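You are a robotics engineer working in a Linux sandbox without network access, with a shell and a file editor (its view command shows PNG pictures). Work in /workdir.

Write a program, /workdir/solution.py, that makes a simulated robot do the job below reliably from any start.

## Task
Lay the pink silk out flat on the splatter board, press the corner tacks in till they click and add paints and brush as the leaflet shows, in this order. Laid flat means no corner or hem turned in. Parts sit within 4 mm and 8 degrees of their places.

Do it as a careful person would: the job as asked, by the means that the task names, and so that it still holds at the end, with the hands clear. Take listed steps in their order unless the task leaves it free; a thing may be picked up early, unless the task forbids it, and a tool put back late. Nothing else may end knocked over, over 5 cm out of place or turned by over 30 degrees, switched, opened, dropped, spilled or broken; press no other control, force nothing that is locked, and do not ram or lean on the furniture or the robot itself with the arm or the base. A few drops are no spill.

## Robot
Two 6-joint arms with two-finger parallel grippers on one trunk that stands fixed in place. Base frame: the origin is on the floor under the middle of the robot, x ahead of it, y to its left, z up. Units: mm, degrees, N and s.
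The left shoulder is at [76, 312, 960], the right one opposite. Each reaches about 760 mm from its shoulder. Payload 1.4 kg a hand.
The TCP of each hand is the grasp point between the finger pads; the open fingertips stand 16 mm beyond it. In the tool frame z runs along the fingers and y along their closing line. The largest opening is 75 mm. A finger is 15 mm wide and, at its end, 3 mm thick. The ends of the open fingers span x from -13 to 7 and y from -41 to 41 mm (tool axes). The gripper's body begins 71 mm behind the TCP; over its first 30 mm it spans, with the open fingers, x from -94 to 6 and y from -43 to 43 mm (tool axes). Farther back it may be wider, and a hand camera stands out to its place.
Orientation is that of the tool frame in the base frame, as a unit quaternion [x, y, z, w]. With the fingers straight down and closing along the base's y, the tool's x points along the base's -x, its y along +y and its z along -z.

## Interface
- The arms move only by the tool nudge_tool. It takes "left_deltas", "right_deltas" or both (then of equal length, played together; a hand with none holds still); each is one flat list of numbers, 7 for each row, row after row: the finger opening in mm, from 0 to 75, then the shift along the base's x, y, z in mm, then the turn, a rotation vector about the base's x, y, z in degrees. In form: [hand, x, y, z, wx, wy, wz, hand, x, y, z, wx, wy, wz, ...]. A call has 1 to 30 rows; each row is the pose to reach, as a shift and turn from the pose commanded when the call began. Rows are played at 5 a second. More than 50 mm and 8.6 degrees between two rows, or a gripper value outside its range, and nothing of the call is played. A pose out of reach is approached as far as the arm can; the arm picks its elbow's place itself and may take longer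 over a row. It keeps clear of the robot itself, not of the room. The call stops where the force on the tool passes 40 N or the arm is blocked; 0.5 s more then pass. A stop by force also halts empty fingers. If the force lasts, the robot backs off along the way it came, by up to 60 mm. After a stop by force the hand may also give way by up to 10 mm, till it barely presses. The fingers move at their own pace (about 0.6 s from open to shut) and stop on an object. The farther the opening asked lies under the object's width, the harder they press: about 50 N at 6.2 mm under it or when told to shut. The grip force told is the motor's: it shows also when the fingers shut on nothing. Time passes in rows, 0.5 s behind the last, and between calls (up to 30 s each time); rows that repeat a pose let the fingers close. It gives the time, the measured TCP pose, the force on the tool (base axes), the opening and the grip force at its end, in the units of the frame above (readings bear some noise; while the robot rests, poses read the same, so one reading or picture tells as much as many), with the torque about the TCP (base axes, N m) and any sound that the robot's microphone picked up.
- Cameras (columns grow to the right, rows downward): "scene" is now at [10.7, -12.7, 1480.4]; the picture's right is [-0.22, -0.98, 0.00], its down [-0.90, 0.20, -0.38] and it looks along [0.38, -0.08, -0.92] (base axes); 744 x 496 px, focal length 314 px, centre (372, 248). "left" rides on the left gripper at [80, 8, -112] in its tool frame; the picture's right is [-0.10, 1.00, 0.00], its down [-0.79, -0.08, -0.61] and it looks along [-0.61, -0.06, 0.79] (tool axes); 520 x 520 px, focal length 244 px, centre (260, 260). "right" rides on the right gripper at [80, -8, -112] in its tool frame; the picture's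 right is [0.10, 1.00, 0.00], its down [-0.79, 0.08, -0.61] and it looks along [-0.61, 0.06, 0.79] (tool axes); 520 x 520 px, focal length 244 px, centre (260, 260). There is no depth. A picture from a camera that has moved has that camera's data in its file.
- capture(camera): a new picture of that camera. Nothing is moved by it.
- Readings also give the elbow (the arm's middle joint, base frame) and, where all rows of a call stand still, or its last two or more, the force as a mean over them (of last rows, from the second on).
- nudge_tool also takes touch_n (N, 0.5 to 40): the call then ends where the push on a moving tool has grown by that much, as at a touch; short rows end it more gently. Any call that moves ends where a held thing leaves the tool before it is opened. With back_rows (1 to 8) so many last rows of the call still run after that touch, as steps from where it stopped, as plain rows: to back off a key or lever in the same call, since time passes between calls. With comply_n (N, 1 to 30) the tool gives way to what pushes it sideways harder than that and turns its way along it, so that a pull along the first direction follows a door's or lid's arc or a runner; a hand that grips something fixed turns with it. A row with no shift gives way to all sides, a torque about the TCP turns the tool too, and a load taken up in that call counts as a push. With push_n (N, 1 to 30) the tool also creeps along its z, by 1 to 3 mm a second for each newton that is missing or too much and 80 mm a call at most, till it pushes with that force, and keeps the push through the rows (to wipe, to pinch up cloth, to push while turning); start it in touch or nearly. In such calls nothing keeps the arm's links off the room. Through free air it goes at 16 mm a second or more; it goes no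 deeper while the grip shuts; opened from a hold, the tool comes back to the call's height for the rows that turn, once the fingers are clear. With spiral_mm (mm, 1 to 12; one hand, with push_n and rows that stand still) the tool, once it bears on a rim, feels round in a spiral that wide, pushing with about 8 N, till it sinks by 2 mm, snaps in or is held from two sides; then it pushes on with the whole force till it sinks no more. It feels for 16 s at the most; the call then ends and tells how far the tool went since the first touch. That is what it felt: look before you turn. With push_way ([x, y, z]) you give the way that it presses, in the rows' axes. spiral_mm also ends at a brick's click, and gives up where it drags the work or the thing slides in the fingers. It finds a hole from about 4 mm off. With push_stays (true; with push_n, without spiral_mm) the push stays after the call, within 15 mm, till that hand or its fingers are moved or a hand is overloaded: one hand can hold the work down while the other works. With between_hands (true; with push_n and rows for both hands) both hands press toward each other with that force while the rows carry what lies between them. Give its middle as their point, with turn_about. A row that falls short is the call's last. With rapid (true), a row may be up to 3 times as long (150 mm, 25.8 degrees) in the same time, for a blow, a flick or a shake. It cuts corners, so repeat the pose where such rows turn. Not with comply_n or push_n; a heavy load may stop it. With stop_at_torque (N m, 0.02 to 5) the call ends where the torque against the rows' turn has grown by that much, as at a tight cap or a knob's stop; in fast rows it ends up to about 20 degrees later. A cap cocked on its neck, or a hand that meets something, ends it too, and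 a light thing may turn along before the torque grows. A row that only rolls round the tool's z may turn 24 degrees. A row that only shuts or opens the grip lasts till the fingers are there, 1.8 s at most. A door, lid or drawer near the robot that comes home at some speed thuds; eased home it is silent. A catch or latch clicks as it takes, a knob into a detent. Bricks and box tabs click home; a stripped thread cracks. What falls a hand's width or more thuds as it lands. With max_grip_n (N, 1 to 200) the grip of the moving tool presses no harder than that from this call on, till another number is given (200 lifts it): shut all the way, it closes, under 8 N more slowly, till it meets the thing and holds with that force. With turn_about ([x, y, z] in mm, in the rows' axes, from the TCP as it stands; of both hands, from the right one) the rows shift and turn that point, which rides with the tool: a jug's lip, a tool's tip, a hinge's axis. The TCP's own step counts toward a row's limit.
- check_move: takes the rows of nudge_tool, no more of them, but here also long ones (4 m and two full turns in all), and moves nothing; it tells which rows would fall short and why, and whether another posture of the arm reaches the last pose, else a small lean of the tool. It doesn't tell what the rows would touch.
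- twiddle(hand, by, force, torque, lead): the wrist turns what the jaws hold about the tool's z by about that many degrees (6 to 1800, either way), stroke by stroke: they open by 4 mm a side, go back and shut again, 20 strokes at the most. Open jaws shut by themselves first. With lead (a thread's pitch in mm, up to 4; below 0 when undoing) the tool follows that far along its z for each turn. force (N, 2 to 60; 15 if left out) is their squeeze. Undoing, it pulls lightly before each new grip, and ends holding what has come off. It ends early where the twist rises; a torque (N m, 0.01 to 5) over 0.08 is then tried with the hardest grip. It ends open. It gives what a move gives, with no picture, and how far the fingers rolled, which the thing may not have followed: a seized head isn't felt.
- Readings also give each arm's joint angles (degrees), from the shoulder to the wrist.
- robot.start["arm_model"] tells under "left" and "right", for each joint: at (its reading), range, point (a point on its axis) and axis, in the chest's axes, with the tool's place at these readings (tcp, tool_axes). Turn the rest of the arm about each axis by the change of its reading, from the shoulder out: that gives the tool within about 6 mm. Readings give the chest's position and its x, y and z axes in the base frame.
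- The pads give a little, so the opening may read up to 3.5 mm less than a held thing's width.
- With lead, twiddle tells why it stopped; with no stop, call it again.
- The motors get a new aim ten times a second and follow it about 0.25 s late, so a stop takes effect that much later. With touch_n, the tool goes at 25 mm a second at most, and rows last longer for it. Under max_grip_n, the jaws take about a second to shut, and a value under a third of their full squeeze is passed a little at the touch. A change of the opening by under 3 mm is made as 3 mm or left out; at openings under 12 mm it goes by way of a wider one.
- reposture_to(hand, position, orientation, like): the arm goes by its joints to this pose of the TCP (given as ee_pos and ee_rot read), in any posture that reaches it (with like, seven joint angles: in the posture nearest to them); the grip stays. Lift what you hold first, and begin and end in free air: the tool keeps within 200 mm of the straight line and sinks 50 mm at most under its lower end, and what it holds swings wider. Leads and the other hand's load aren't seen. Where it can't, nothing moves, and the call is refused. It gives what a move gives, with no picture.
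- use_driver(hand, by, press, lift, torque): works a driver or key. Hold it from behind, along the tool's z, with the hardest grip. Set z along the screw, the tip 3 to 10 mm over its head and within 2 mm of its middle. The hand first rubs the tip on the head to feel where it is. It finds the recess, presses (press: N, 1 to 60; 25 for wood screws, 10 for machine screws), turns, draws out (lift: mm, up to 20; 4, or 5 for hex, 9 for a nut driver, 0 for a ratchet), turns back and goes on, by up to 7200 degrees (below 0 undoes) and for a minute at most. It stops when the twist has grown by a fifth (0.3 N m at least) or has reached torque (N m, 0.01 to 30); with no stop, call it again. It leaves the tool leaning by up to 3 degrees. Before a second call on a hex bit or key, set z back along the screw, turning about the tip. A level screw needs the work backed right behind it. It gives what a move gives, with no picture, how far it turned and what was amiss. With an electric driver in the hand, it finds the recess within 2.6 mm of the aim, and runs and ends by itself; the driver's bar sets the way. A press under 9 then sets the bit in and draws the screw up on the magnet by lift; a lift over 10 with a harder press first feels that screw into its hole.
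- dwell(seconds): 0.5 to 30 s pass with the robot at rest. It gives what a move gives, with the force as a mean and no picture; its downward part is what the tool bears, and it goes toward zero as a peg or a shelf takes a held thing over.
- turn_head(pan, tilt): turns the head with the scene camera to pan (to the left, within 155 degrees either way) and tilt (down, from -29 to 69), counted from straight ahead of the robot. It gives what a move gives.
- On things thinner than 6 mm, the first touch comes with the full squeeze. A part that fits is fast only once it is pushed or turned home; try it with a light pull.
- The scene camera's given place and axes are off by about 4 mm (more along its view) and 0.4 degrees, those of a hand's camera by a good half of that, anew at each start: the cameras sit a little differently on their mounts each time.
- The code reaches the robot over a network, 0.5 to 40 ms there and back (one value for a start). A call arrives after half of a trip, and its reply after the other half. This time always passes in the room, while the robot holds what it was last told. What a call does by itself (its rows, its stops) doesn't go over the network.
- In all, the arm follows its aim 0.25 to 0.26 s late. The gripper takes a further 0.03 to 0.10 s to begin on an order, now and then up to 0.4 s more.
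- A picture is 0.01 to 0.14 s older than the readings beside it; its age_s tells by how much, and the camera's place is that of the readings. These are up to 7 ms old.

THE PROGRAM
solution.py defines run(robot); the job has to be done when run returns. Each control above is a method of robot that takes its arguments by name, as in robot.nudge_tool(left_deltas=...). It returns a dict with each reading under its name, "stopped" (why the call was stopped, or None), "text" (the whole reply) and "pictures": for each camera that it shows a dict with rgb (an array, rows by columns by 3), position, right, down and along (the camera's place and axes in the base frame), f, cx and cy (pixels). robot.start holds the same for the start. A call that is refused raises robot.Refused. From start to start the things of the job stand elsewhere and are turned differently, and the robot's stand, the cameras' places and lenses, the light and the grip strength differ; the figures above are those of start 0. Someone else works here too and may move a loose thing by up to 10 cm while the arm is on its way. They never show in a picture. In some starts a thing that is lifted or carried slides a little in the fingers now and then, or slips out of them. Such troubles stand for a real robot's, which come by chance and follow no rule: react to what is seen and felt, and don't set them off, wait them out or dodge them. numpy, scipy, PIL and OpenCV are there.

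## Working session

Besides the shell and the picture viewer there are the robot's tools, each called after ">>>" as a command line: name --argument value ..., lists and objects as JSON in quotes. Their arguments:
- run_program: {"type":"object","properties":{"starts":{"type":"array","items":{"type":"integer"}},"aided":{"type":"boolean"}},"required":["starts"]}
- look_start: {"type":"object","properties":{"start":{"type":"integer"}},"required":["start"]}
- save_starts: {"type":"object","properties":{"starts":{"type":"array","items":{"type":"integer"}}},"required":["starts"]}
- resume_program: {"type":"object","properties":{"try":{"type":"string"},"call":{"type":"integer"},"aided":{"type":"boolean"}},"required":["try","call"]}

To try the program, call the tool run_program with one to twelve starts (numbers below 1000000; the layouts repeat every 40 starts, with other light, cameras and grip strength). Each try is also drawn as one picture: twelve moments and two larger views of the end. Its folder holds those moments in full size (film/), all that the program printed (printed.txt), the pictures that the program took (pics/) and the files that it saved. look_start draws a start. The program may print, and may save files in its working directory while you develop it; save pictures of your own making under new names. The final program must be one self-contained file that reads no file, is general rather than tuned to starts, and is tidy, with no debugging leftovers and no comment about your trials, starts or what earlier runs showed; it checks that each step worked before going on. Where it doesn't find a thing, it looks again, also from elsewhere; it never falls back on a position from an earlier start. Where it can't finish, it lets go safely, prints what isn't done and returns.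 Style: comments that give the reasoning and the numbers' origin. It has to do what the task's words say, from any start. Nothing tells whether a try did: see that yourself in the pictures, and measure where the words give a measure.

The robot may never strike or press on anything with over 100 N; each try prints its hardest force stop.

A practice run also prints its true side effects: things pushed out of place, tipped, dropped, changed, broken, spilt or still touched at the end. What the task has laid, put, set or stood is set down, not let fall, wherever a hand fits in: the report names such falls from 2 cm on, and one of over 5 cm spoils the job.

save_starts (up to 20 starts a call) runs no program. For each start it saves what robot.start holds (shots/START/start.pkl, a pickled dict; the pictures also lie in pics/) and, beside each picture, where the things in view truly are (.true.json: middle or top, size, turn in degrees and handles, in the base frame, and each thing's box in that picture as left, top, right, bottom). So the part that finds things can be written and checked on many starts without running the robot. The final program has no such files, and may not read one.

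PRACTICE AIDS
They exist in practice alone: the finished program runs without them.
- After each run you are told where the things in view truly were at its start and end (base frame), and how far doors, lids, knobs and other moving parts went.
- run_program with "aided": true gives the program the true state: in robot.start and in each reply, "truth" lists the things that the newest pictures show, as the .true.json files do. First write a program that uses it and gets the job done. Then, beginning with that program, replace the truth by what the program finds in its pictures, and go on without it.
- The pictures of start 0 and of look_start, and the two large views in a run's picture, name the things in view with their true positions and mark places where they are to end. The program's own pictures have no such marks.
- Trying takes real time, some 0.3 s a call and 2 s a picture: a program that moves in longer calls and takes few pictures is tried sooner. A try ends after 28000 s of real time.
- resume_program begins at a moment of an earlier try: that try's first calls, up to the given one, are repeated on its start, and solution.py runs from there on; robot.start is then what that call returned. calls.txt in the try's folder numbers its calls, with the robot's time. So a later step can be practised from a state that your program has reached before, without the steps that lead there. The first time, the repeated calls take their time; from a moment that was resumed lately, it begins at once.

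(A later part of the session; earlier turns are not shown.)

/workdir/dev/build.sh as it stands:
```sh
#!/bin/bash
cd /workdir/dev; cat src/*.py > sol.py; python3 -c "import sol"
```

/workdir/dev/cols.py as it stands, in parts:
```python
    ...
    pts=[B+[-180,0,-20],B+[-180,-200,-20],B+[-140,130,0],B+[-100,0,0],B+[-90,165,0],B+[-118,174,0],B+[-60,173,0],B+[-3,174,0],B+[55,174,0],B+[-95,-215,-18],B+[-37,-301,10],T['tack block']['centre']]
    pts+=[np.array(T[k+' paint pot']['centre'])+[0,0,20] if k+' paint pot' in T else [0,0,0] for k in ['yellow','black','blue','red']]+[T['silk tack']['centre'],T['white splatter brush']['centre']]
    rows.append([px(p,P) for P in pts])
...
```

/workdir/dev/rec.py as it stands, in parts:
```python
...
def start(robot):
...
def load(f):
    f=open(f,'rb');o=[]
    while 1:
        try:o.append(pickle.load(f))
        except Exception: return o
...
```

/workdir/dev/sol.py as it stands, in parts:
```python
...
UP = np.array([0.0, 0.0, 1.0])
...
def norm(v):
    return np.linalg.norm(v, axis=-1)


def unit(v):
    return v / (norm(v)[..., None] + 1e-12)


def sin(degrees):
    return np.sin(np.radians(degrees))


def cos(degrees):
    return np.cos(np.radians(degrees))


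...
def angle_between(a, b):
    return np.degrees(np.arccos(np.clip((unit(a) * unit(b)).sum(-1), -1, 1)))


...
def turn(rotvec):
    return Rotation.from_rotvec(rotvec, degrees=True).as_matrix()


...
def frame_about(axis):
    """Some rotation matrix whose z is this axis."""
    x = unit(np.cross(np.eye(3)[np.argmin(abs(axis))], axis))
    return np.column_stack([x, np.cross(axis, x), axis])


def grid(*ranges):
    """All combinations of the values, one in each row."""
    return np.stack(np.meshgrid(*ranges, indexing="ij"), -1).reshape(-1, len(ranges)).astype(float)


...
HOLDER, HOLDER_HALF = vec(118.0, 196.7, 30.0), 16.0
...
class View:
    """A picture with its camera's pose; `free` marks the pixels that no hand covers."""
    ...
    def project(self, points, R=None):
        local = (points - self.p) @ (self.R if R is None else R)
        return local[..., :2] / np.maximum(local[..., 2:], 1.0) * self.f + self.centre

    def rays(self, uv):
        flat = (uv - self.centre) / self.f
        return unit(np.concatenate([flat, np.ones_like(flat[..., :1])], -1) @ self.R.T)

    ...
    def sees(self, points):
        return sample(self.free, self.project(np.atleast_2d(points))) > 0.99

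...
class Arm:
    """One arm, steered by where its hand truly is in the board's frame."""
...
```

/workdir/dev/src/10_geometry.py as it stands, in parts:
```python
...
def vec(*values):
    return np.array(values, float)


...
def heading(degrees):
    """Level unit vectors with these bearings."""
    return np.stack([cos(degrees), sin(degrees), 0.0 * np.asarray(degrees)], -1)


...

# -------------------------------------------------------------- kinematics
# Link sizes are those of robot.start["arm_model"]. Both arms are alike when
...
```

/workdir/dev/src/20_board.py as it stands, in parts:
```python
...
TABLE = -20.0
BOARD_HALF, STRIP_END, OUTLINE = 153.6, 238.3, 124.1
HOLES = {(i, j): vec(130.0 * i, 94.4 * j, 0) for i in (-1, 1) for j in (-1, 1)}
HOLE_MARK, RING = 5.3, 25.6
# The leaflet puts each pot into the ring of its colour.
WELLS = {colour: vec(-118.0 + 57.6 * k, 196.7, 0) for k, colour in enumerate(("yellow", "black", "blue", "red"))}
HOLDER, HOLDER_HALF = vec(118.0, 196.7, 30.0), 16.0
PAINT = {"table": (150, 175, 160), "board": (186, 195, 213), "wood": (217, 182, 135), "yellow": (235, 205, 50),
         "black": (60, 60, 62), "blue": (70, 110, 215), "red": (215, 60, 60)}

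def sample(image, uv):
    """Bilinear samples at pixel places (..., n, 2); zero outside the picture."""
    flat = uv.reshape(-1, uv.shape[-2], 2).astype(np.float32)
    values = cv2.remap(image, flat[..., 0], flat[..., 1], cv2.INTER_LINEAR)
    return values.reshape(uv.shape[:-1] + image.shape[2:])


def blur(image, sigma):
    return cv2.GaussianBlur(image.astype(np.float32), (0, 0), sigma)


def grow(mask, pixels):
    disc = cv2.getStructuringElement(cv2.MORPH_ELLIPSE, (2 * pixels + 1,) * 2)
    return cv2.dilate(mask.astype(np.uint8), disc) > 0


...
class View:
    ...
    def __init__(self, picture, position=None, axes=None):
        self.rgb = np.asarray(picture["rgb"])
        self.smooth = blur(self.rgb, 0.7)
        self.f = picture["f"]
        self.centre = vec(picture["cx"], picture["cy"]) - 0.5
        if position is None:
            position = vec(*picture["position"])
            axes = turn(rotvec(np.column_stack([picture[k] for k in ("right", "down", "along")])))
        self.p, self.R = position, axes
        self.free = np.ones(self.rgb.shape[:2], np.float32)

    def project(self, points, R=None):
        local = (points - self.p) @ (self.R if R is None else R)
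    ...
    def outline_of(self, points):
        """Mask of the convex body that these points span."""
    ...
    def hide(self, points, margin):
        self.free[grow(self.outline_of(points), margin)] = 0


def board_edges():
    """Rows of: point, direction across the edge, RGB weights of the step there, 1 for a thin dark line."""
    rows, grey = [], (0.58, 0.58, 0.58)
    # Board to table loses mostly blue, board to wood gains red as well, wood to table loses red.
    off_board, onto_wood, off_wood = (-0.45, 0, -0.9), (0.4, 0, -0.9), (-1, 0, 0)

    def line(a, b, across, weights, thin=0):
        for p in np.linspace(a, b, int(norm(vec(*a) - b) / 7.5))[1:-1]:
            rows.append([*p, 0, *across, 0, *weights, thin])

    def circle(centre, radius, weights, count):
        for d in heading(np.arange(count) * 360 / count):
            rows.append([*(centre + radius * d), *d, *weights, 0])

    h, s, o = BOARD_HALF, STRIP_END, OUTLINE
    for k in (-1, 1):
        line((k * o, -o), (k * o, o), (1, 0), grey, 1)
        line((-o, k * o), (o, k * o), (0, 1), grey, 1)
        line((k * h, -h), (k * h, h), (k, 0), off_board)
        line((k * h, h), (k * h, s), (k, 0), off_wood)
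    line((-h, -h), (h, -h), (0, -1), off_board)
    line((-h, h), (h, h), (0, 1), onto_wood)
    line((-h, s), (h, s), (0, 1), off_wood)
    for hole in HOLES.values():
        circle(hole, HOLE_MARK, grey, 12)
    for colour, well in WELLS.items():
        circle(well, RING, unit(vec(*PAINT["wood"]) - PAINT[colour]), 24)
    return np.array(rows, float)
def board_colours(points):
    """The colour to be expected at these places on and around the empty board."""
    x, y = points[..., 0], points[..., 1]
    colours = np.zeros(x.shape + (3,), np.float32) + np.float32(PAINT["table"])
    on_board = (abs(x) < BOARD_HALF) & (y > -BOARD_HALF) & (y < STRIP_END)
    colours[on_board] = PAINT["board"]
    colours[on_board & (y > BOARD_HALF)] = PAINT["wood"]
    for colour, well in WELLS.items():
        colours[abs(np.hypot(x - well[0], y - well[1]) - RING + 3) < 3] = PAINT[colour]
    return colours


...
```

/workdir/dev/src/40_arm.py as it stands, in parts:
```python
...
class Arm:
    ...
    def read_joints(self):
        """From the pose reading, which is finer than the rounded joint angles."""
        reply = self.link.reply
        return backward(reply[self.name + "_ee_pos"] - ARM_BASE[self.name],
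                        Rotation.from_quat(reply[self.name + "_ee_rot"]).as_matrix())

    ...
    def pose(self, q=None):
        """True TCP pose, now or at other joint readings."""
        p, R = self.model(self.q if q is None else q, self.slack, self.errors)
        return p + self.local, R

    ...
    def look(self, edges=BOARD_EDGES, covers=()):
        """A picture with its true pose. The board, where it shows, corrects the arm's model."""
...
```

View /workdir/v/a.png

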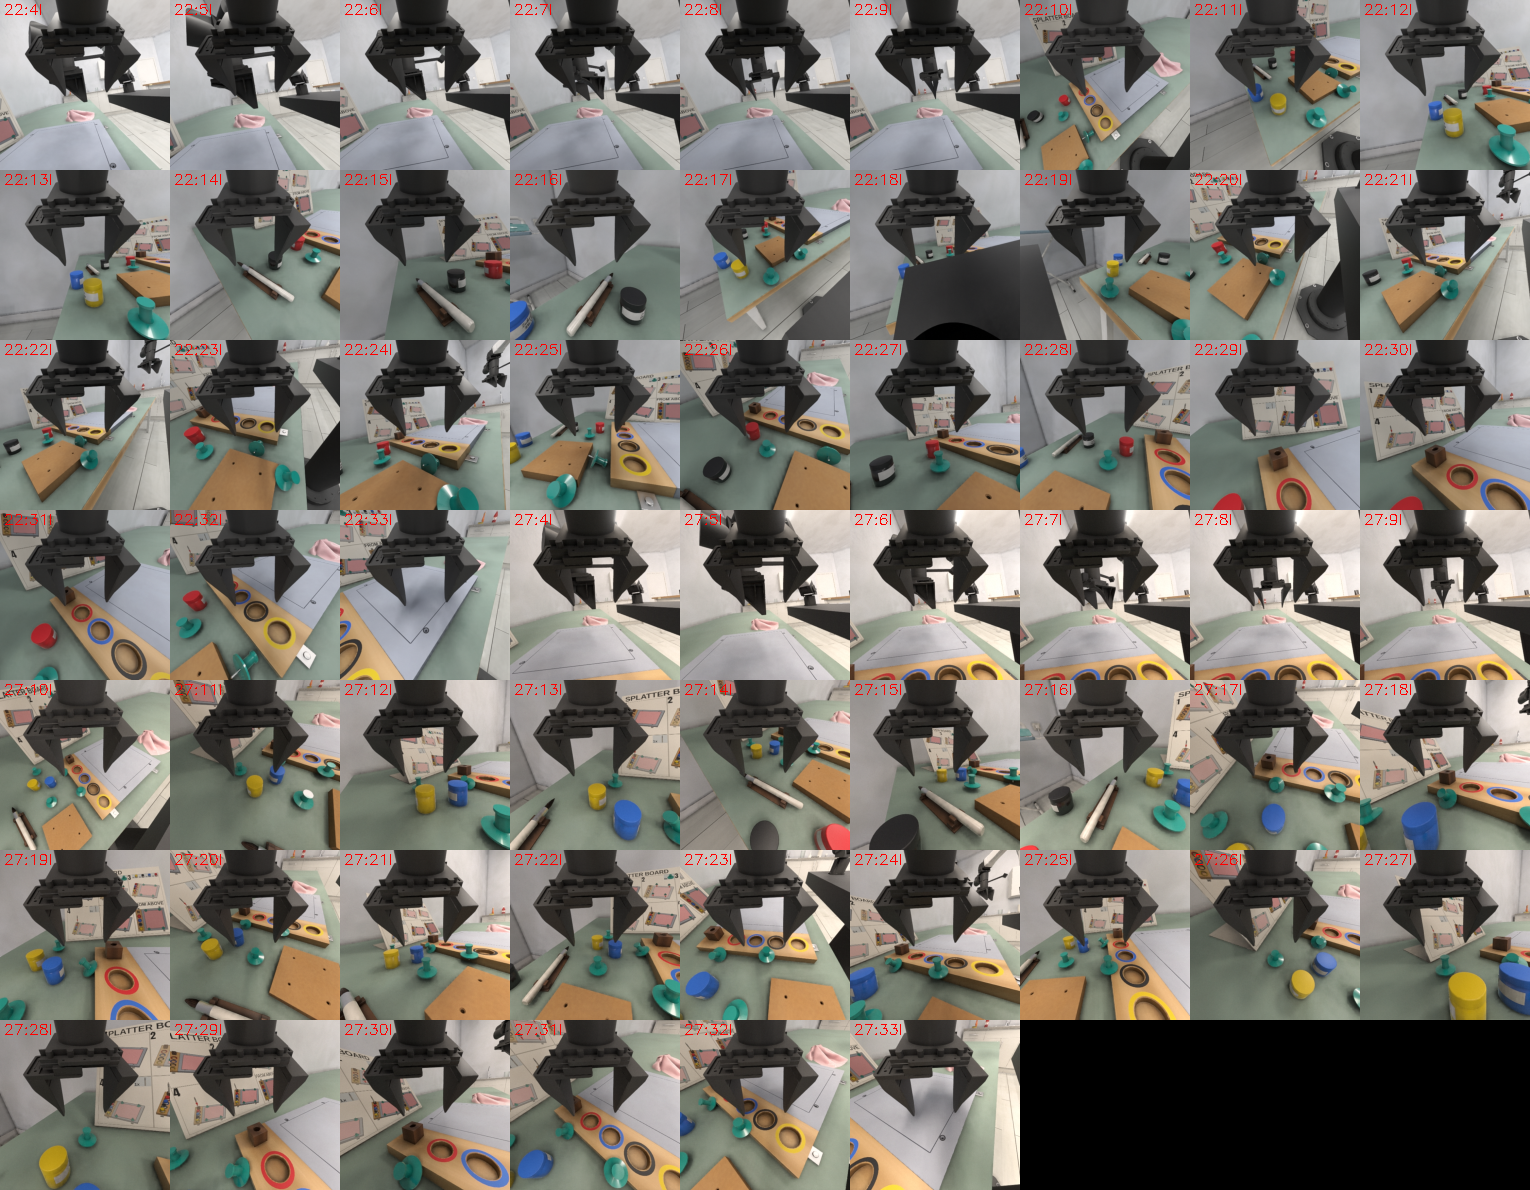

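```bash
cd /workdir && cat > dev/old_views.py <<'E'
import sys,pickle,numpy as np;sys.path.insert(0,'/workdir/dev');from sol import *
LAY=pickle.load(open('/workdir/dev/layouts.pkl','rb'));out={}
for r in(22,27):
    L=pickle.load(open(f'/workdir/runs/006_start{r}/log.pkl','rb'));B=LAY[r][0]
    class K:
        def picture(s,c):return s.pic
    k=K();k.reply=L[10]['r'];a=Arm(k,'left');a.base=a.base-B
    for rep in range(2):
        for i in [33,32,10,31,23,25,24,29,30]+list(range(4,34)):
            k.reply,k.pic=L[i]['r'],L[i]['pic'];a.q=a.read_joints();a.local*=0;n=len(a.sightings);v=a.look();v.board=len(a.sightings)>n;v.tcp=a.pose();out[r,i]=v
    print(r,[i for i in range(4,34) if out[r,i].board],a.mount)
pickle.dump({k:(v.rgb,v.f,v.centre+.5,v.p,v.R,np.packbits(v.free>0),v.board) for k,v in out.items()},open('/workdir/dev/old_views.pkl','wb'))
E
python3 dev/old_views.py
cat >> dev/rec.py <<'E'
def old():
    o={}
    for k,(rgb,f,c,p,R,free,b) in pickle.load(open('/workdir/dev/old_views.pkl','rb')).items():
        v=sol.View(dict(rgb=rgb,f=f,cx=c[0],cy=c[1]),p,R);v.free=np.unpackbits(free)[:v.free.size].reshape(v.free.shape).astype('f4');v.board=b;o[k]=v
    return o
LAY=pickle.load(open('/workdir/dev/layouts.pkl','rb'))
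def zoom(v,c,mm=35,px=380):
    """virtual camera looking at c, up is up; returns View"""
    import cv2
    z=sol.unit(c-v.p);x=sol.unit(np.cross(z,sol.UP));d=sol.norm(c-v.p)
    w=sol.View(dict(rgb=np.zeros((px,px,3),'u1'),f=px/2/mm*d,cx=px/2,cy=px/2),v.p,np.column_stack([x,np.cross(z,x),z]))
    uv=v.project(w.p+100*w.rays(sol.grid(range(px),range(px))[:,::-1])).reshape(px,px,2).astype('f4')
    w.rgb=cv2.remap(v.rgb,uv[...,0],uv[...,1],cv2.INTER_CUBIC);return w
def sheet(name,ims,cols):
    import cv2
    h=max(i.shape[0] for i in ims);w=max(i.shape[1] for i in ims);m=np.zeros(((len(ims)+cols-1)//cols*h,min(cols,len(ims))*w,3),'u1')
    for k,i in enumerate(ims):m[k//cols*h:k//cols*h+i.shape[0],k%cols*w:k%cols*w+i.shape[1]]=i
    cv2.imwrite(f'/workdir/v/{name}.png',m[...,::-1])
E
python3 - <<'E'
import sys;sys.path.insert(0,'dev');import rec;from sol import *
V=rec.old();ims=[]
def near(k,name):
    B,T=rec.LAY[k[0]];v=V[k];C=[np.array(t['centre'])-B for t in T if name in t['name']];C=[c for c in C if v.sees(c)[0]];return min(C,key=lambda c:norm(c-v.p))
for k,name,mm in[((22,12),'silk tack',30),((22,13),'silk tack',30),((27,16),'silk tack',30),((22,25),None,35),((22,19),'silk tack',30),((27,18),'silk tack',30),((27,12),'yellow',35),((27,27),'blue',35),((22,16),'black',35),((27,16),'white',90),((27,14),'white',90),((27,29),'H',35)]:
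    c=HOLDER-UP*15 if name=='H' else near(k,name) if name else [np.array(t['centre'])-rec.LAY[22][0] for t in rec.LAY[22][1] if t.get('tilt',0)>100][0]
    w=rec.zoom(V[k],c,mm);cv2.putText(w.rgb,f'{k} el{90-angle_between(w.p-c,UP):.0f} d{norm(w.p-c):.0f}',(3,14),0,.5,(255,0,0));ims.append(w.rgb)
rec.sheet('a',ims,4)
E
```

```text
22 [4, 5, 6, 7, 8, 9, 10, 11, 12, 13, 14, 15, 17, 20, 21, 22, 23, 24, 25, 26, 27, 28, 29, 30, 31, 32, 33] [  83.43919722    9.64021134 -112.7605306 ]
27 [4, 5, 6, 7, 8, 9, 10, 11, 12, 14, 15, 17, 18, 19, 20, 21, 22, 23, 24, 25, 26, 27, 29, 30, 31, 32, 33] [  83.35692137    7.06852895 -112.95844562]
```

View /workdir/v/a.png

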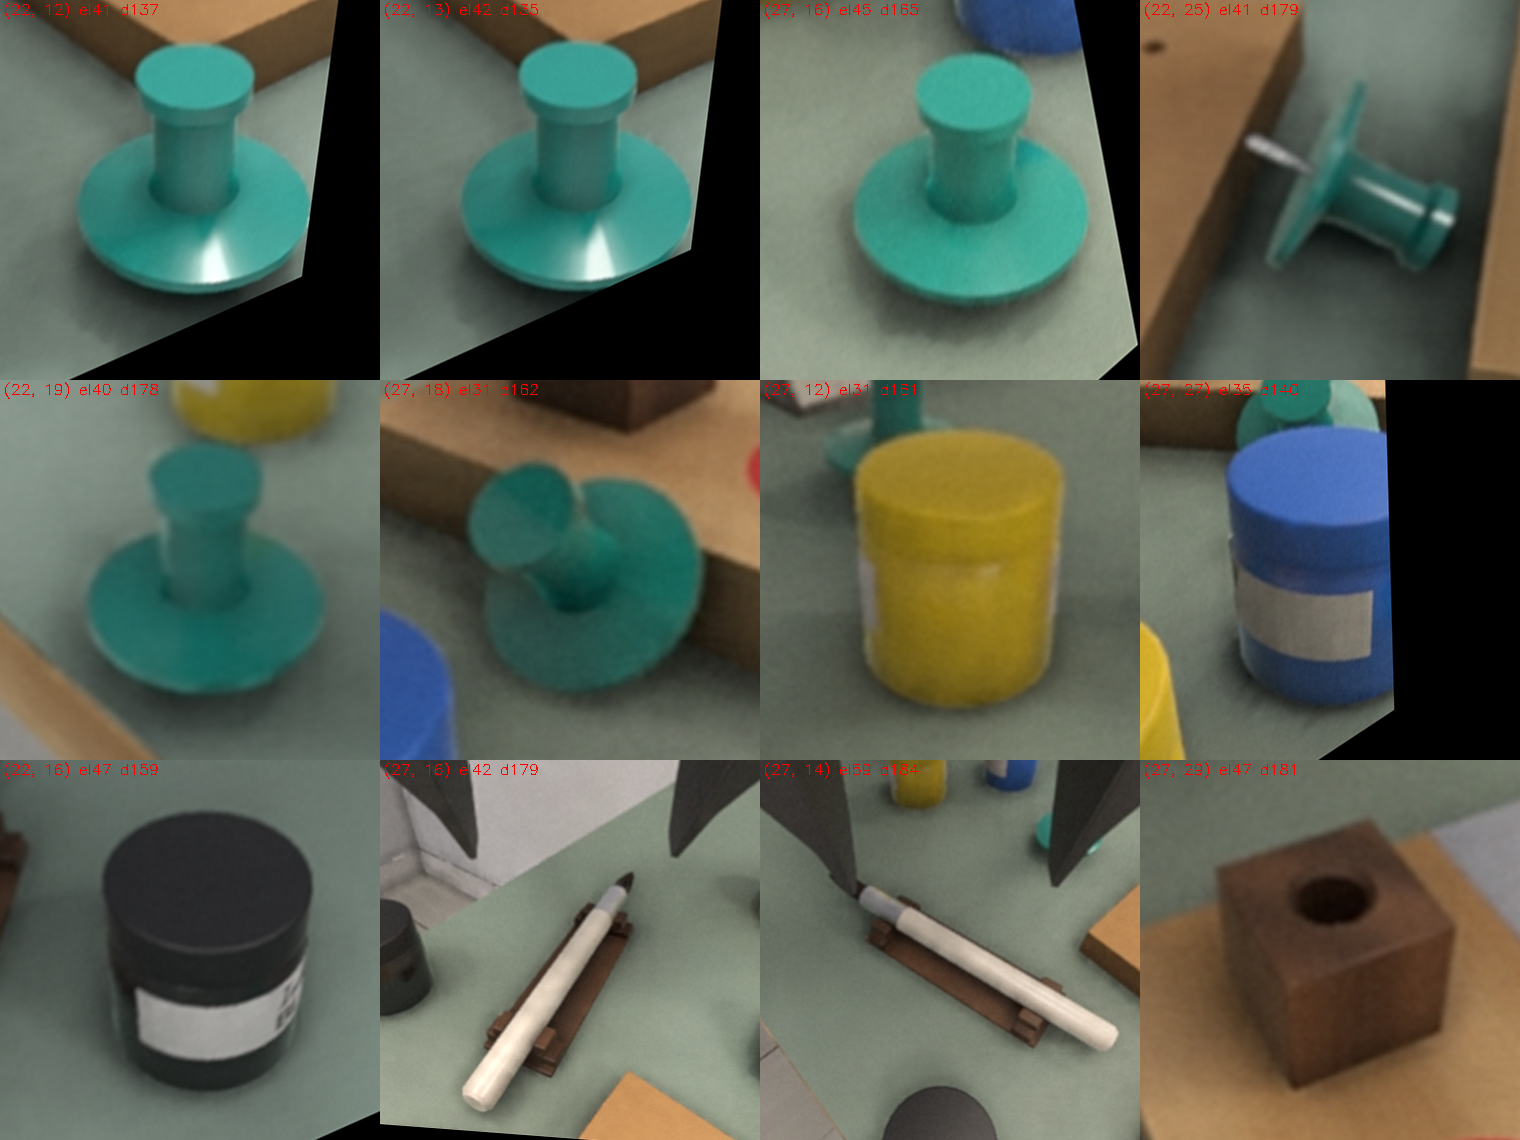

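```bash
cd /workdir && python3 - <<'E'
import re
p='dev/src/10_geometry.py';s=open(p).read()
s=s.replace('''# -------------------------------------------------------------- kinematics''','''def ramp(x, low, high):
    """0 at `low`, 1 at `high`, whichever is the greater."""
    return np.clip((x - low) / (high - low), 0, 1)


def wrap(degrees):
    return (degrees + 180) % 360 - 180


class Solid:
    """A box with these half sizes or, if `turned`, a cylinder about its z."""

    def __init__(self, centre, half, axes=np.eye(3), turned=False):
        self.centre, self.half, self.axes, self.turned = vec(*centre), vec(*half), axes, turned

    def distance(self, points):
        local = abs((points - self.centre) @ self.axes)
        if self.turned:
            local[..., 0], local[..., 1] = norm(local[..., :2]), 0
        out = local - self.half
        return norm(np.maximum(out, 0)) + np.minimum(out.max(-1), 0)

    def corners(self):
        local = grid((-1, 1), (-1, 1), (-1, 1))
        if self.turned:
            local = np.vstack([heading(np.arange(0, 360, 30)) + end * UP for end in (-1, 1)])
        return self.centre + (local * self.half) @ self.axes.T


# -------------------------------------------------------------- kinematics''')
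open(p,'w').write(s)
p='dev/src/20_board.py';s=open(p).read()
s=s.replace('''        self.free = np.ones(self.rgb.shape[:2], np.float32)
''','''        self.free = np.ones(self.rgb.shape[:2], np.float32)
        self.gain, self.maps = np.ones(3), {}
''')
s=s.replace('''        self.free[grow(self.outline_of(points), margin)] = 0
''','''        self.free[grow(self.outline_of(points), margin)] = 0

    def balance(self, usual):
        """Find exposure and colour cast from the table and the board's rim, if enough of them shows."""
        points = grid(np.arange(-195, 170, 12), np.arange(-200, 480, 12), [0])
        points = points[abs(points).max(1) > OUTLINE + 8]
        points[:, 2] = ground(points)
        points = points[self.sees(points)]
        self.gain = usual
        if len(points) > 30:
            ratio = (sample(self.smooth, self.project(points)) + 1) / board_colours(points)
            self.gain = np.median(ratio / ratio[:, 1:2], 0) * np.percentile(ratio[:, 1], 60)

    def likeness(self, material):
        """For each pixel, from 0 to 1, how much it looks like this material."""
        if material not in self.maps:
            colour = self.smooth / np.float32(self.gain)
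            light = colour.mean(2)
            # The added 10 keeps the grain of dark pixels from passing for colour.
            r, g, b = np.moveaxis(colour / (light[..., None] + 10), 2, 0)
            burnt = ramp(self.smooth[..., 0], 235, 253)
            self.maps[material] = np.minimum.reduce(LOOKS[material](r, g, b, light, burnt)).astype(np.float32)
        return self.maps[material]


def ground(points):
    """Height of the board or the table under these places."""
    x, y = points[..., 0], points[..., 1]
    return np.where((abs(x) < BOARD_HALF) & (y > -BOARD_HALF) & (y < STRIP_END), 0.0, TABLE)
''')
s=s.replace('''    on_board = (abs(x) < BOARD_HALF) & (y > -BOARD_HALF) & (y < STRIP_END)
''','''    on_board = ground(points) == 0
''')
s=s.replace('''

def sample(image''','''# Tests for each material, on the colour's shares r, g, b (grey is 1, 1, 1), its brightness (the table's
# is 160) and how near it is to burning out. Each ramp lies midway between the material and its neighbours.
LOOKS = {
    "teal": lambda r, g, b, light, burnt: (ramp(g - r, 0.25, 0.55), ramp(b - g, 0.35, 0.15)),
}


def sample(image''',1)
open(p,'w').write(s)
E
dev/build.sh; cat >> dev/rec.py <<'E'
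def scenes(ks=range(40)):
    SV=pickle.load(open('/workdir/dev/scene_poses.pkl','rb'))
    for k in ks:
        v=sol.View(pickle.load(open(f'/workdir/shots/{k}/start.pkl','rb'))['pictures']['scene'],*SV[k][:2]);v.balance(np.ones(3));yield k,v
E
python3 - <<'E'
import sys;sys.path.insert(0,'dev');import rec;from sol import *
np.set_printoptions(precision=2)
D={}
def add(n,v,P):
    P=np.atleast_2d(P);P=P[v.sees(P)]
    if len(P):
        c=sample(v.smooth,v.project(P))/v.gain;l=c.mean(1,keepdims=True);s=c/(l+10);D.setdefault(n,[]).extend(np.c_[s[:,0]-s[:,1],s[:,2]-s[:,1],l])
def do(k,v):
    B,T=rec.LAY[k]
    for t in T:
        c=np.array(t.get('centre',B))-B;n=t['name']
        if 'pot' in n:add(n,v,c+UP*20+heading(np.arange(0,360,90))*8);add(n+' side',v,c+UP*14+18*unit((v.p-c)*[1,1,0]))
        if n=='silk tack':add(n,v,c-UP*4+heading(np.arange(0,360,45))*10)
        if n=='tack block':add(n,v,c+UP*9+heading(np.arange(0,360,90))*15)
        if n.startswith('white'):add(n,v,c+UP*3)
        if n=='pink silk':add(n,v,vec(-80,-300,-15)+grid((-15,15),(-60,-30,0,30,60),[0]))
    add('table',v,grid((-185,),(-100,0,100),[TABLE]));add('board',v,grid((-100,0,100),(0,100),[0]));add('wood',v,grid((-90,-30,30,85),(165,228),[0]));add('holder',v,HOLDER+[-11,11,0])
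for k,v in rec.scenes():do(k,v)
for (k,i),v in rec.old().items():
    if i>9:v.balance(np.ones(3));do(k,v)
for n,d in sorted(D.items()):
    q=np.percentile(d,(10,25,50,75,90),0);print(n.ljust(22),'r-g',q[:,0],'b-g',q[:,1],'L',q[:,2].astype(int))
E
```

```text
black paint pot        r-g [-0.09 -0.06 -0.05 -0.04 -0.03] b-g [-0.02  0.    0.02  0.03  0.04] L [43 46 54 69 86]
black paint pot side   r-g [-0.11 -0.09 -0.07 -0.05 -0.04] b-g [-0.04 -0.03 -0.01 -0.    0.03] L [34 38 41 46 51]
blue paint pot         r-g [-0.43 -0.42 -0.4  -0.36 -0.31] b-g [0.55 0.64 0.7  0.72 0.73] L [110 117 132 150 165]
blue paint pot side    r-g [-0.42 -0.41 -0.39 -0.37 -0.34] b-g [0.6  0.66 0.69 0.72 0.73] L [ 79  91  99 111 117]
board                  r-g [-0.07 -0.07 -0.06 -0.05 -0.03] b-g [-0.03  0.    0.05  0.05  0.06] L [ 69 108 206 224 240]
holder                 r-g [0.14 0.2  0.25 0.26 0.27] b-g [-0.24 -0.22 -0.2  -0.14 -0.12] L [ 71  73  78  82 105]
pink silk              r-g [-0.03  0.07  0.14  0.18  0.21] b-g [-0.02 -0.    0.    0.01  0.01] L [ 95 193 228 259 270]
red paint pot          r-g [0.63 1.   1.27 1.34 1.38] b-g [-0.02  0.02  0.05  0.06  0.07] L [ 91  99 108 123 139]
red paint pot side     r-g [0.84 1.15 1.23 1.31 1.35] b-g [-0.01  0.02  0.03  0.04  0.05] L [70 75 83 90 96]
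silk tack              r-g [-0.93 -0.87 -0.78 -0.61 -0.34] b-g [-0.12 -0.11 -0.1  -0.09 -0.07] L [ 80  93 107 127 154]
table                  r-g [-0.14 -0.14 -0.14 -0.13 -0.12] b-g [-0.08 -0.08 -0.08 -0.08 -0.06] L [165 182 191 196 204]
tack block             r-g [0.24 0.24 0.25 0.26 0.26] b-g [-0.34 -0.34 -0.33 -0.33 -0.32] L [137 145 151 159 167]
white splatter brush   r-g [-0.04 -0.03 -0.02 -0.01 -0.01] b-g [-0.06 -0.06 -0.05 -0.05 -0.04] L [116 170 191 209 232]
wood                   r-g [0.11 0.14 0.15 0.16 0.17] b-g [-0.3  -0.28 -0.27 -0.25 -0.23] L [154 168 185 201 215]
yellow paint pot       r-g [0.1  0.11 0.12 0.13 0.14] b-g [-1.   -0.98 -0.94 -0.85 -0.74] L [133 140 148 160 175]
yellow paint pot side  r-g [0.1  0.12 0.13 0.14 0.15] b-g [-1.   -0.98 -0.92 -0.89 -0.82] L [102 115 122 130 137]
```

```bash
cd /workdir && python3 - <<'E'
p='dev/src/20_board.py';s=open(p).read()
s=s.replace('"board": (186, 195, 213), "wood": (217, 182, 135)','"board": (188, 200, 212), "wood": (214, 183, 134)')
a=s.index('# Tests for each material');b=s.index('def sample(')
s=s[:a]+'''# Tests for each material, on red and blue less green (as shares of the brightness), the brightness (160 on the
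# table) and how near the pixel is to burning out. Each ramp lies midway between the material and its like.
LOOKS = {
    "teal": lambda r, b, light, burnt: (ramp(r, -0.24, -0.5), ramp(b, 0.25, 0.1)),
    "yellow": lambda r, b, light, burnt: (ramp(b + r, -0.25, -0.55), ramp(r, -0.15, -0.03)),
    "black": lambda r, b, light, burnt: (ramp(light, 110, 75), ramp(r + b, -0.22, -0.13), ramp(abs(r - b), 0.25, 0.14)),
    "blue": lambda r, b, light, burnt: (ramp(b, 0.15, 0.45),),
    "red": lambda r, b, light, burnt: (ramp(r + b, 0.3, 0.8), ramp(r, 0.1, 0.3)),
    "white": lambda r, b, light, burnt: (ramp(light, 100, 140), ramp(r, -0.1, -0.05), ramp(r - b, 0.25, 0.15)),
    "wood": lambda r, b, light, burnt: (ramp(r, 0.03, 0.15), ramp(b, -0.14, -0.24), ramp(b + r, -0.5, -0.3)),
    "table": lambda r, b, light, burnt: (ramp(r + b, -0.1, -0.17),),
    # Where the red burns out, pink fades toward white, and only the board's blue tinge tells the two apart.
    "silk": lambda r, b, light, burnt: (ramp(r - b / 2 + 0.08 * burnt, 0, 0.09), ramp(b, -0.16, -0.09),
                                        ramp(r, 0.7, 0.5), ramp(light, 60, 90)),
}


'''+s[b:]
open(p,'w').write(s)
E
cat > dev/src/30_parts.py <<'E'
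# ---------------------------------------------------------- the small parts
# Tacks, pots and brush are all turned shapes. A part's place is that of its
# foot (the pin's point, the pot's bottom, the handle's end) with its axis.

class Shape:
    """Convex pieces, each a list of (radius, height) circles; `label` spans heights of another colour."""

    def __init__(self, pieces, length, label=(0, 0)):
        circle = heading(np.arange(0, 360, 12))
        self.pieces = [np.vstack([r * circle + z * UP for r, z in piece]) for piece in pieces]
        self.points = np.vstack(self.pieces + [0 * UP])
        self.radius, self.length, self.label = self.points[:, 0].max(), length, label


TACK = Shape([[(18.5, 13), (18.5, 14.5), (7, 18)], [(6.5, 17), (6.5, 35)], [(8.5, 35), (8.5, 39)]], 39)
POT = Shape([[(17.5, 0.5), (18, 40)]], 40, label=(5, 27))
BRUSH = Shape([[(5, 0), (6, 2), (6, 120)]], 162)


class Part:
    def __init__(self, shape, colour, foot, axis=UP):
        self.shape, self.colour, self.foot, self.axis = shape, colour, foot, axis
        self.quality = 0.0

    @property
    def name(self):
        return {TACK: "tack", POT: self.colour + " pot", BRUSH: "brush"}[self.shape]

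    @property
    def centre(self):
        return self.foot + self.axis * self.shape.length / 2

    def at(self, foot, axis=UP):
        return Part(self.shape, self.colour, foot, axis)

    def moved(self, p, R):
        """From a frame with this pose into the outer one."""
        return self.at(p + R @ self.foot, R @ self.axis)

    def seen_from(self, p, R):
        return self.at((self.foot - p) @ R, self.axis @ R)

    def resting(self, centre, axis, level):
        """With its middle over this place and its lowest point on this level."""
        foot = centre - axis * self.shape.length / 2
        return self.at(vec(*foot[:2], level - (self.shape.points @ frame_about(axis)[2]).min()), axis)

    def solid(self):
        return Solid(self.centre, (self.shape.radius, self.shape.radius, self.shape.length / 2),
                     frame_about(self.axis), turned=True)

    def contour(self, view):
        """Points along the silhouette about 2 pixels apart, and their outward normals in the picture."""
        pieces = [self.foot + piece @ frame_about(self.axis).T for piece in self.shape.pieces]
        hulls, points, normals, owners = [], [], [], []
        for k, piece in enumerate(pieces):
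            uv = np.clip(view.project(piece), -2e3, 2e3)
            order = cv2.convexHull(uv.astype(np.float32), returnPoints=False)[:, 0]
            after = np.roll(order, -1)
            edge = uv[after] - uv[order]
            normal = unit(edge[:, ::-1] * (1, -1))
            hulls.append((normal, (normal * uv[order]).sum(1)))
            run = np.r_[0, np.cumsum(norm(edge))]
            count = int(np.clip(run[-1] / 2, 12, 150))
            share, i = np.modf(np.interp((np.arange(count) + 0.5) * run[-1] / count, run, np.arange(len(run))))
            i = np.minimum(i.astype(int), len(order) - 1)
            points.append(piece[order[i]] + share[:, None] * (piece[after[i]] - piece[order[i]]))
            normals.append(normal[i])
            owners += [k] * count
        points, normals = np.vstack(points), np.vstack(normals)
        uv, height = view.project(points), (points - self.foot) @ self.axis
        keep = (height <= self.shape.label[0]) | (height >= self.shape.label[1])
        for k, (normal, offset) in enumerate(hulls):
            keep &= (np.array(owners) == k) | ((uv @ normal.T - offset).max(1) > 0.5)
        return points[keep], normals[keep]

    def edges(self, view, reach):
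        """Seek the silhouette within `reach` pixels: points, normals, offsets and how plain the edge is, 0 to 1."""
        points, normal = self.contour(view)
        steps = np.arange(-reach - 2, reach + 2.01, 0.5)
        path = view.project(points)[:, None] + steps[:, None] * normal[:, None]
        if not len(path):
            return points, normal, steps[:0], steps[:0]
        own, colour, free = (sample(image, path) for image in (view.likeness(self.colour), view.smooth, view.free))
        # The colour test picks the edge; the steepest change of colour places it, as that needs no threshold.
        plain = np.maximum(own[:, :-8] - own[:, 8:], 0) * (np.minimum(free[:, :-8], free[:, 8:]) > 0.99)
        slope = norm(colour[:, 5:-3] - colour[:, 3:-5])
        steps, rows = steps[4:-4], np.arange(len(path))
        k = np.clip((np.minimum(plain, 0.5) * slope * (1 - 0.4 * (steps / reach) ** 2)).argmax(1), 1, len(steps) - 2)
        a, b, c = (slope[rows, k + d] for d in (-1, 0, 1))
        offset = steps[k] + 0.5 * np.clip(0.5 * (a - c) / np.minimum(a - 2 * b + c, -1e-6), -1, 1)
        seen = free[:, len(steps) // 2:][:, :9].min(1) > 0.99
        return points[seen], normal[seen], offset[seen], plain[rows, k][seen]

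    def fit(self, views, sure=(10, 10, 10), tilt=30.0, reaches=(8, 5, 3, 2)):
        """The part fitted to its silhouettes. `sure` (mm) and `tilt` (degrees) tell how far off this guess may be.

        The result's quality is the share of the silhouette that shows where it should.
        """
        part, change = self.at(self.foot, self.axis), np.zeros(6)
        prior = np.diag(np.r_[sure, np.broadcast_to(tilt, 3)] ** -2.0)
        for reach in reaches:
            J, miss, plain = [np.zeros((0, 6))], [], []
            for view in views:
                points, normal, offset, strength = part.edges(view, reach)
                slope = ((view.project(points + 0.01 * np.eye(3)[:, None]) - view.project(points)) * normal).sum(-1).T * 100
                J.append(np.hstack([slope, np.radians(np.cross(points - part.centre, slope))]))
                miss, plain = np.r_[miss, offset], np.r_[plain, strength]
            if len(miss) < 12:
                break
            J, step = np.vstack(J), np.zeros(6)
            for _ in range(5):
                weight = ramp(plain, 0.15, 0.5) / (1 + ((miss - J @ step) * 4 / reach) ** 2)
                step = np.linalg.solve(J.T * weight @ J + prior, J.T @ (weight * miss) - prior @ change)
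            change += step
            axis = turn(step[3:]) @ part.axis
            part = self.at(part.centre + step[:3] - axis * self.shape.length / 2, axis)
            part.quality = np.mean((plain > 0.3) & (abs(miss - J @ step) < 1))
        return part

    def fit_anyhow(self, views):
        """The best fit from all the ways in which the part can lie about here."""
        # A tack stands on its pin, leans on pin and disc, or lies on disc and head; a pot stands or lies.
        tilts = {TACK: (35, 113), POT: (90,), BRUSH: (90,)}[self.shape]
        axes = [UP] * (self.shape is not BRUSH)
        axes += [sin(tilt) * heading(way) + cos(tilt) * UP for tilt in tilts for way in range(0, 360, 60)]
        tries = [self.resting(self.centre, axis, ground(self.centre)).fit(views, (15, 15, 5), reaches=(8, 5, 2))
                 for axis in axes]
        return max(tries, key=lambda part: part.quality + 0.03 * part.axis[2]).fit(views, (5, 5, 3), reaches=(3, 2, 2))


# Where parts are sought: the table from its near edge to beside the leaflet, and the board.
SEARCH_X, SEARCH_Y, SEARCH_STEP = np.arange(-228, 360, 3.0), np.arange(-300, 620, 3.0), 3.0


def plan_of(views, material, height):
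    """A map of how well all views agree on this material at this height over table and board."""
    points = grid(SEARCH_X, SEARCH_Y, [height]).reshape(len(SEARCH_X), len(SEARCH_Y), 3)
    points[..., 2] += ground(points)
    total, count = 0.0, 0.3
    for view in views:
        uv = view.project(points)
        seen = sample(view.free, uv)
        total, count = total + seen * sample(view.likeness(material), uv), count + seen
    return total / count


def plan_place(pixel):
    return vec(SEARCH_X[0] + SEARCH_STEP * pixel[1], SEARCH_Y[0] + SEARCH_STEP * pixel[0], 0)


def find_parts(views, shape, colour, count, allowed):
    """Up to so many tacks or pots, the plainest first."""
    votes = sum(blur(plan_of(views, colour, height), 2.5) for height in ((15, 24) if shape is TACK else (22, 36))) / 2
    votes, found = votes * allowed, []
    for _ in range(count + 3):
        _, peak, _, pixel = cv2.minMaxLoc(votes)
        if peak < 0.15:
            break
        cv2.circle(votes, pixel, 10, 0, -1)
        place = plan_place(pixel)
        found.append(Part(shape, colour, place + UP * ground(place)).fit_anyhow(views))
    kept = []
    for part in sorted(found, key=lambda part: -part.quality):
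        if part.quality > 0.45 and all(norm(part.centre - other.centre) > 20 for other in kept):
            kept.append(part)
    return kept[:count]


E
dev/build.sh; cat >> dev/rec.py <<'E'
def draw(v,part,mm=35,px=200,text=''):
    import cv2
    w=zoom(v,part.centre,mm,px)
    for u in w.project(part.contour(v)[0]):cv2.circle(w.rgb,tuple(np.round(u).astype(int)),0 if px<250 else 1,(255,0,255),-1)
    cv2.putText(w.rgb,text,(3,12),0,.4,(255,0,0));return w.rgb
E
cat > dev/t_fit.py <<'E'
import sys,time;sys.path.insert(0,'/workdir/dev');import rec,sol;from sol import *
V=rec.old();ims=[];F=[]
for v in V.values():v.balance(np.ones(3))
for r in(22,27):
    B,T=rec.LAY[r]
    for t in T:
        n=t['name']
        if n!='silk tack' and 'pot' not in n:continue
        c=np.array(t['centre'])-B;vs=sorted([v for k,v in V.items() if k[0]==r and v.board and k[1] not in(11,12,13,14,15) and v.sees(c+grid((-12,12),(-12,12),(-12,12))).all()],key=lambda v:norm(v.p-c))[:4]
        if not vs:continue
        t0=time.time();p=Part(TACK if 'tack' in n else POT,'teal' if 'tack' in n else n.split()[0],c+[3,-3,-20]).fit_anyhow(vs)
        print(r,n,len(vs),p.centre-c,t['tilt'],round(angle_between(p.axis,UP),1),round(p.quality,2),round(time.time()-t0,1));F.append((p,vs))
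        ims+=[rec.draw(v,p,30,250) for v in vs[:1+('tack' in n)]]
rec.sheet('a',ims,6)
for S,bins in((TACK,[12,13.5,15,18,34,36,38.5,40]),(POT,[0,1,5,39,41])):
    o=[]
    for p,vs in F:
        if p.shape is S:
            for v in vs:
                P,n,off,pl=p.edges(v,2);z=(P-p.foot)@p.axis;d=(P-v.p)@v.R[:,2]/v.f;o+=list(np.c_[z,off*d,off][pl>.4])
    o=np.array(o);print([(a,np.median(o[(o[:,0]>a)&(o[:,0]<=b),1]).round(2).item()) for a,b in zip(bins,bins[1:])])
E
python3 dev/t_fit.py
```

```text
Traceback (most recent call last):
  File "/workdir/dev/t_fit.py", line 11, in <module>
    t0=time.time();p=Part(TACK if 'tack' in n else POT,'teal' if 'tack' in n else n.split()[0],c+[3,-3,-20]).fit_anyhow(vs)
                     ~~~~~~~~~~~~~~~~~~~~~~~~~~~~~~~~~~~~~~~~~~~~~~~~~~~~~~~~~~~~~~~~~~~~~~~~~~~~~~~~~~~~~~~~~~~~~~~~~~^^^^
  File "/workdir/dev/sol.py", line 586, in fit_anyhow
    tries = [self.resting(self.centre, axis, ground(self.centre)).fit(views, (15, 15, 5), reaches=(8, 5, 2))
             ~~~~~~~~~~~~~~~~~~~~~~~~~~~~~~~~~~~~~~~~~~~~~~~~~~~~~~~~^^^^^^^^^^^^^^^^^^^^^^^^^^^^^^^^^^^^^^^
  File "/workdir/dev/sol.py", line 564, in fit
    points, normal, offset, strength = part.edges(view, reach)
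                                       ~~~~~~~~~~^^^^^^^^^^^^^
  File "/workdir/dev/sol.py", line 543, in edges
    own, colour, free = (sample(image, path) for image in (view.likeness(self.colour), view.smooth, view.free))
                                                           ~~~~~~~~~~~~~^^^^^^^^^^^^^
  File "/workdir/dev/sol.py", line 313, in likeness
    self.maps[material] = np.minimum.reduce(LOOKS[material](r, g, b, light, burnt)).astype(np.float32)
                                            ~~~~~~~~~~~~~~~^^^^^^^^^^^^^^^^^^^^^^^
TypeError: <lambda>() takes 4 positional arguments but 5 were given
```

View /workdir/v/a.png

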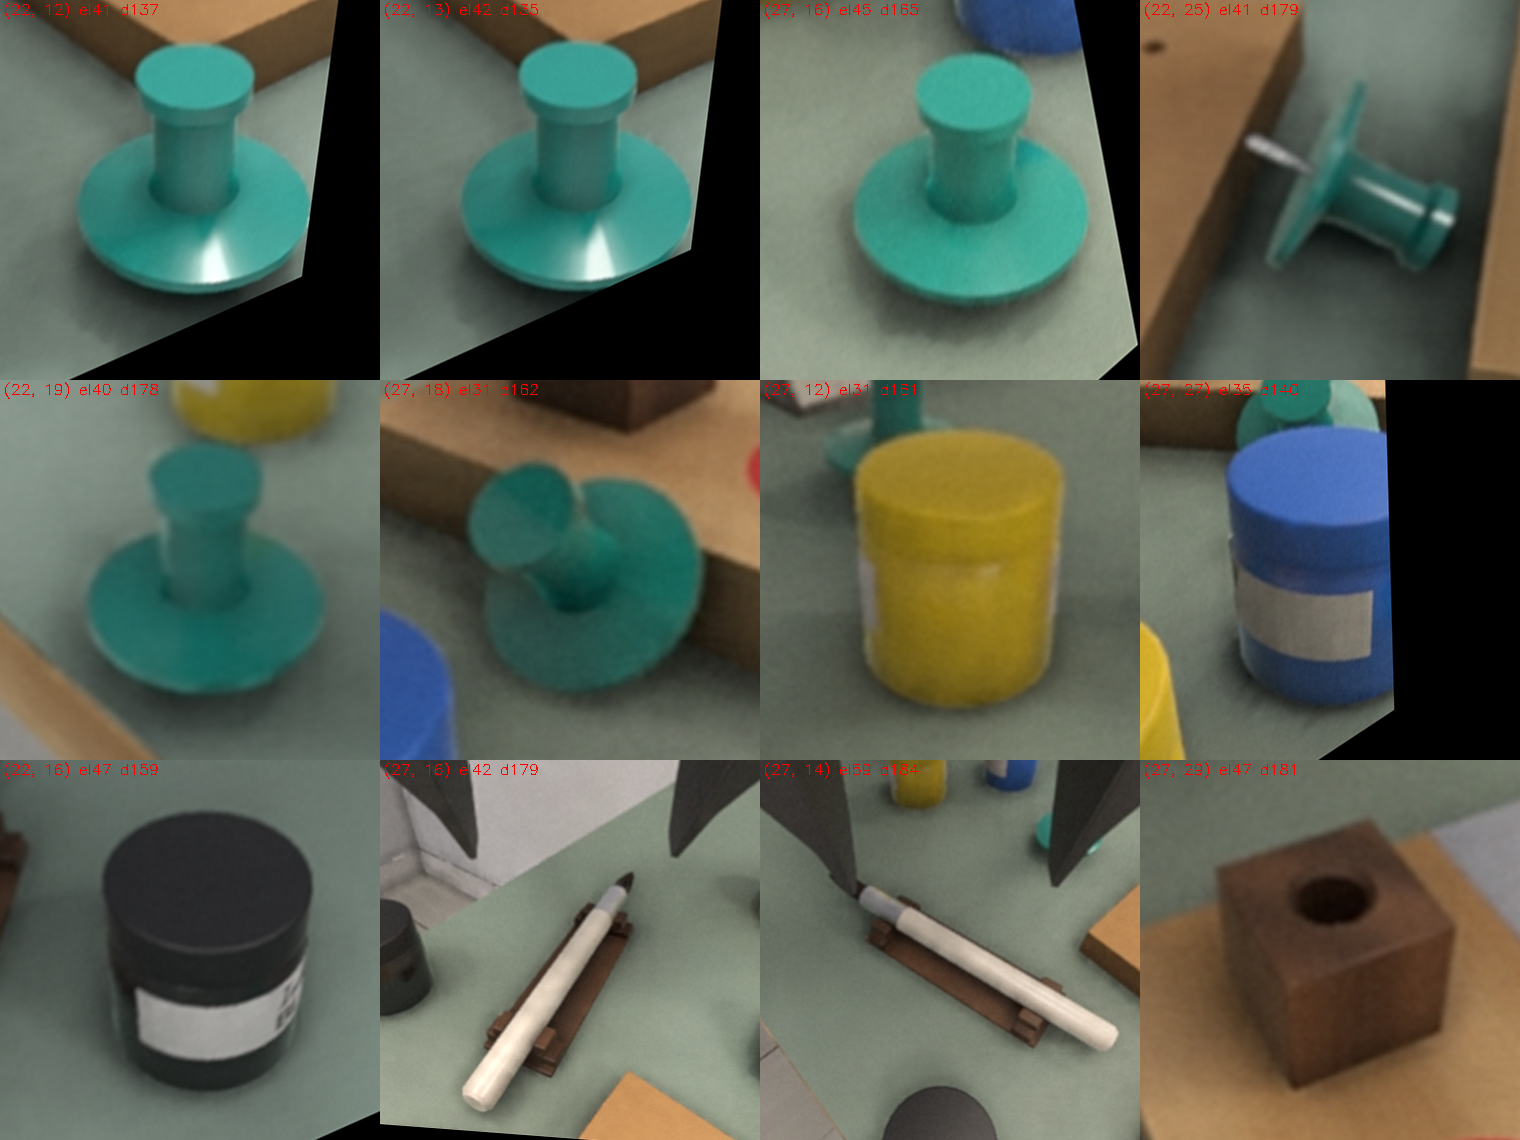

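```bash
cd /workdir && sed -i 's/LOOKS\[material\](r, g, b, light, burnt)/LOOKS[material](r - g, b - g, light, burnt)/' dev/src/20_board.py && dev/build.sh && python3 dev/t_fit.py
```

```text
22 red paint pot 4 [ 0.9 -2.5 -1.4] 0 2.9 0.7 0.1
22 blue paint pot 2 [ 1.7 -3.8 -0.2] 0 2.7 0.92 0.1
22 black paint pot 4 [ 3.8 -2.8 -3.5] 0 11.7 0.54 0.1
22 silk tack 1 [ 0.6 -1.8  2.8] 0 1.8 1.0 0.1
22 silk tack 4 [ 1.9 -2.6 -0.2] 35 33.9 0.75 0.2
22 silk tack 4 [ 1.1 -2.   0.8] 113 114.8 0.72 0.2
22 silk tack 4 [ 0.2 -1.9  0.6] 0 0.7 0.83 0.2
27 blue paint pot 4 [ 0.8 -2.1 -1.1] 0 1.7 0.84 0.1
27 yellow paint pot 4 [ 1.1 -1.6 -1.2] 0 1.9 0.75 0.1
27 silk tack 4 [-0.1 -1.8 -0.1] 39 37.7 0.82 0.2
27 silk tack 4 [ 0.9 -2.8  0.4] 0 0.6 0.79 0.2
27 silk tack 4 [ 0.  -1.7  0.7] 5 4.8 0.78 0.2
27 silk tack 4 [-0.  -2.8 -0.3] 0 1.5 0.66 0.2
[(12, 0.1), (13.5, 0.19), (15, 0.32), (18, -0.25), (34, -0.5), (36, -0.12), (38.5, -0.23)]
[(0, -0.29), (1, 0.01), (5, -0.33), (39, -0.07)]
```

```bash
cd /workdir && python3 - <<'E'
p='dev/src/20_board.py';s=open(p).read()
s=s.replace('153.6, 238.3, 124.1','154.8, 240.0, 125.0').replace('vec(130.0 * i, 94.4 * j, 0)','vec(131.0 * i, 95.0 * j, 0)').replace('5.3, 25.6','5.3, 25.8').replace('vec(-118.0 + 57.6 * k, 196.7, 0)','vec(-119.0 + 58.0 * k, 198.0, 0)').replace('vec(118.0, 196.7, 30.0)','vec(119.0, 198.0, 30.0)')
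open(p,'w').write(s)
E
dev/build.sh; python3 dev/old_views.py; python3 dev/t_fit.py
```

```text
22 [4, 5, 6, 7, 8, 9, 10, 11, 12, 13, 14, 15, 17, 20, 21, 22, 23, 24, 25, 26, 27, 28, 29, 30, 31, 32, 33] [  83.43919722    9.64021134 -112.7605306 ]
27 [4, 5, 6, 7, 8, 9, 10, 11, 12, 14, 15, 17, 18, 19, 20, 21, 22, 23, 24, 25, 26, 27, 29, 30, 31, 32, 33] [  83.35692137    7.06852895 -112.95844562]
22 red paint pot 4 [ 0.8 -0.5 -0.9] 0 2.1 0.75 0.1
22 blue paint pot 2 [ 0.6 -1.2  0.2] 0 2.0 0.94 0.1
22 black paint pot 4 [ 3.7 -0.  -3. ] 0 11.4 0.53 0.1
22 silk tack 1 [-1.1  0.7  3.8] 0 1.8 1.0 0.1
22 silk tack 4 [ 0.3 -0.6  0. ] 35 33.9 0.74 0.2
22 silk tack 4 [ 0.1 -0.3  1. ] 113 114.9 0.66 0.2
22 silk tack 4 [-0.2  0.2  0.7] 0 1.0 0.83 0.2
27 blue paint pot 4 [ 0.7  0.1 -0.6] 0 1.2 0.85 0.1
27 yellow paint pot 4 [ 1.   0.9 -0.6] 0 1.8 0.81 0.1
27 silk tack 4 [0.1 0.  0.2] 39 37.4 0.8 0.2
27 silk tack 4 [ 0.6 -0.5  0.5] 0 0.6 0.82 0.2
27 silk tack 4 [-0.4  0.2  0.9] 5 4.7 0.71 0.2
27 silk tack 4 [ 0.3 -0.1  0.5] 0 1.5 0.65 0.2
[(12, 0.2), (13.5, 0.24), (15, 0.21), (18, -0.3), (34, -0.53), (36, -0.03), (38.5, -0.18)]
[(0, -0.17), (1, 0.0), (5, -0.28), (39, -0.05)]
```

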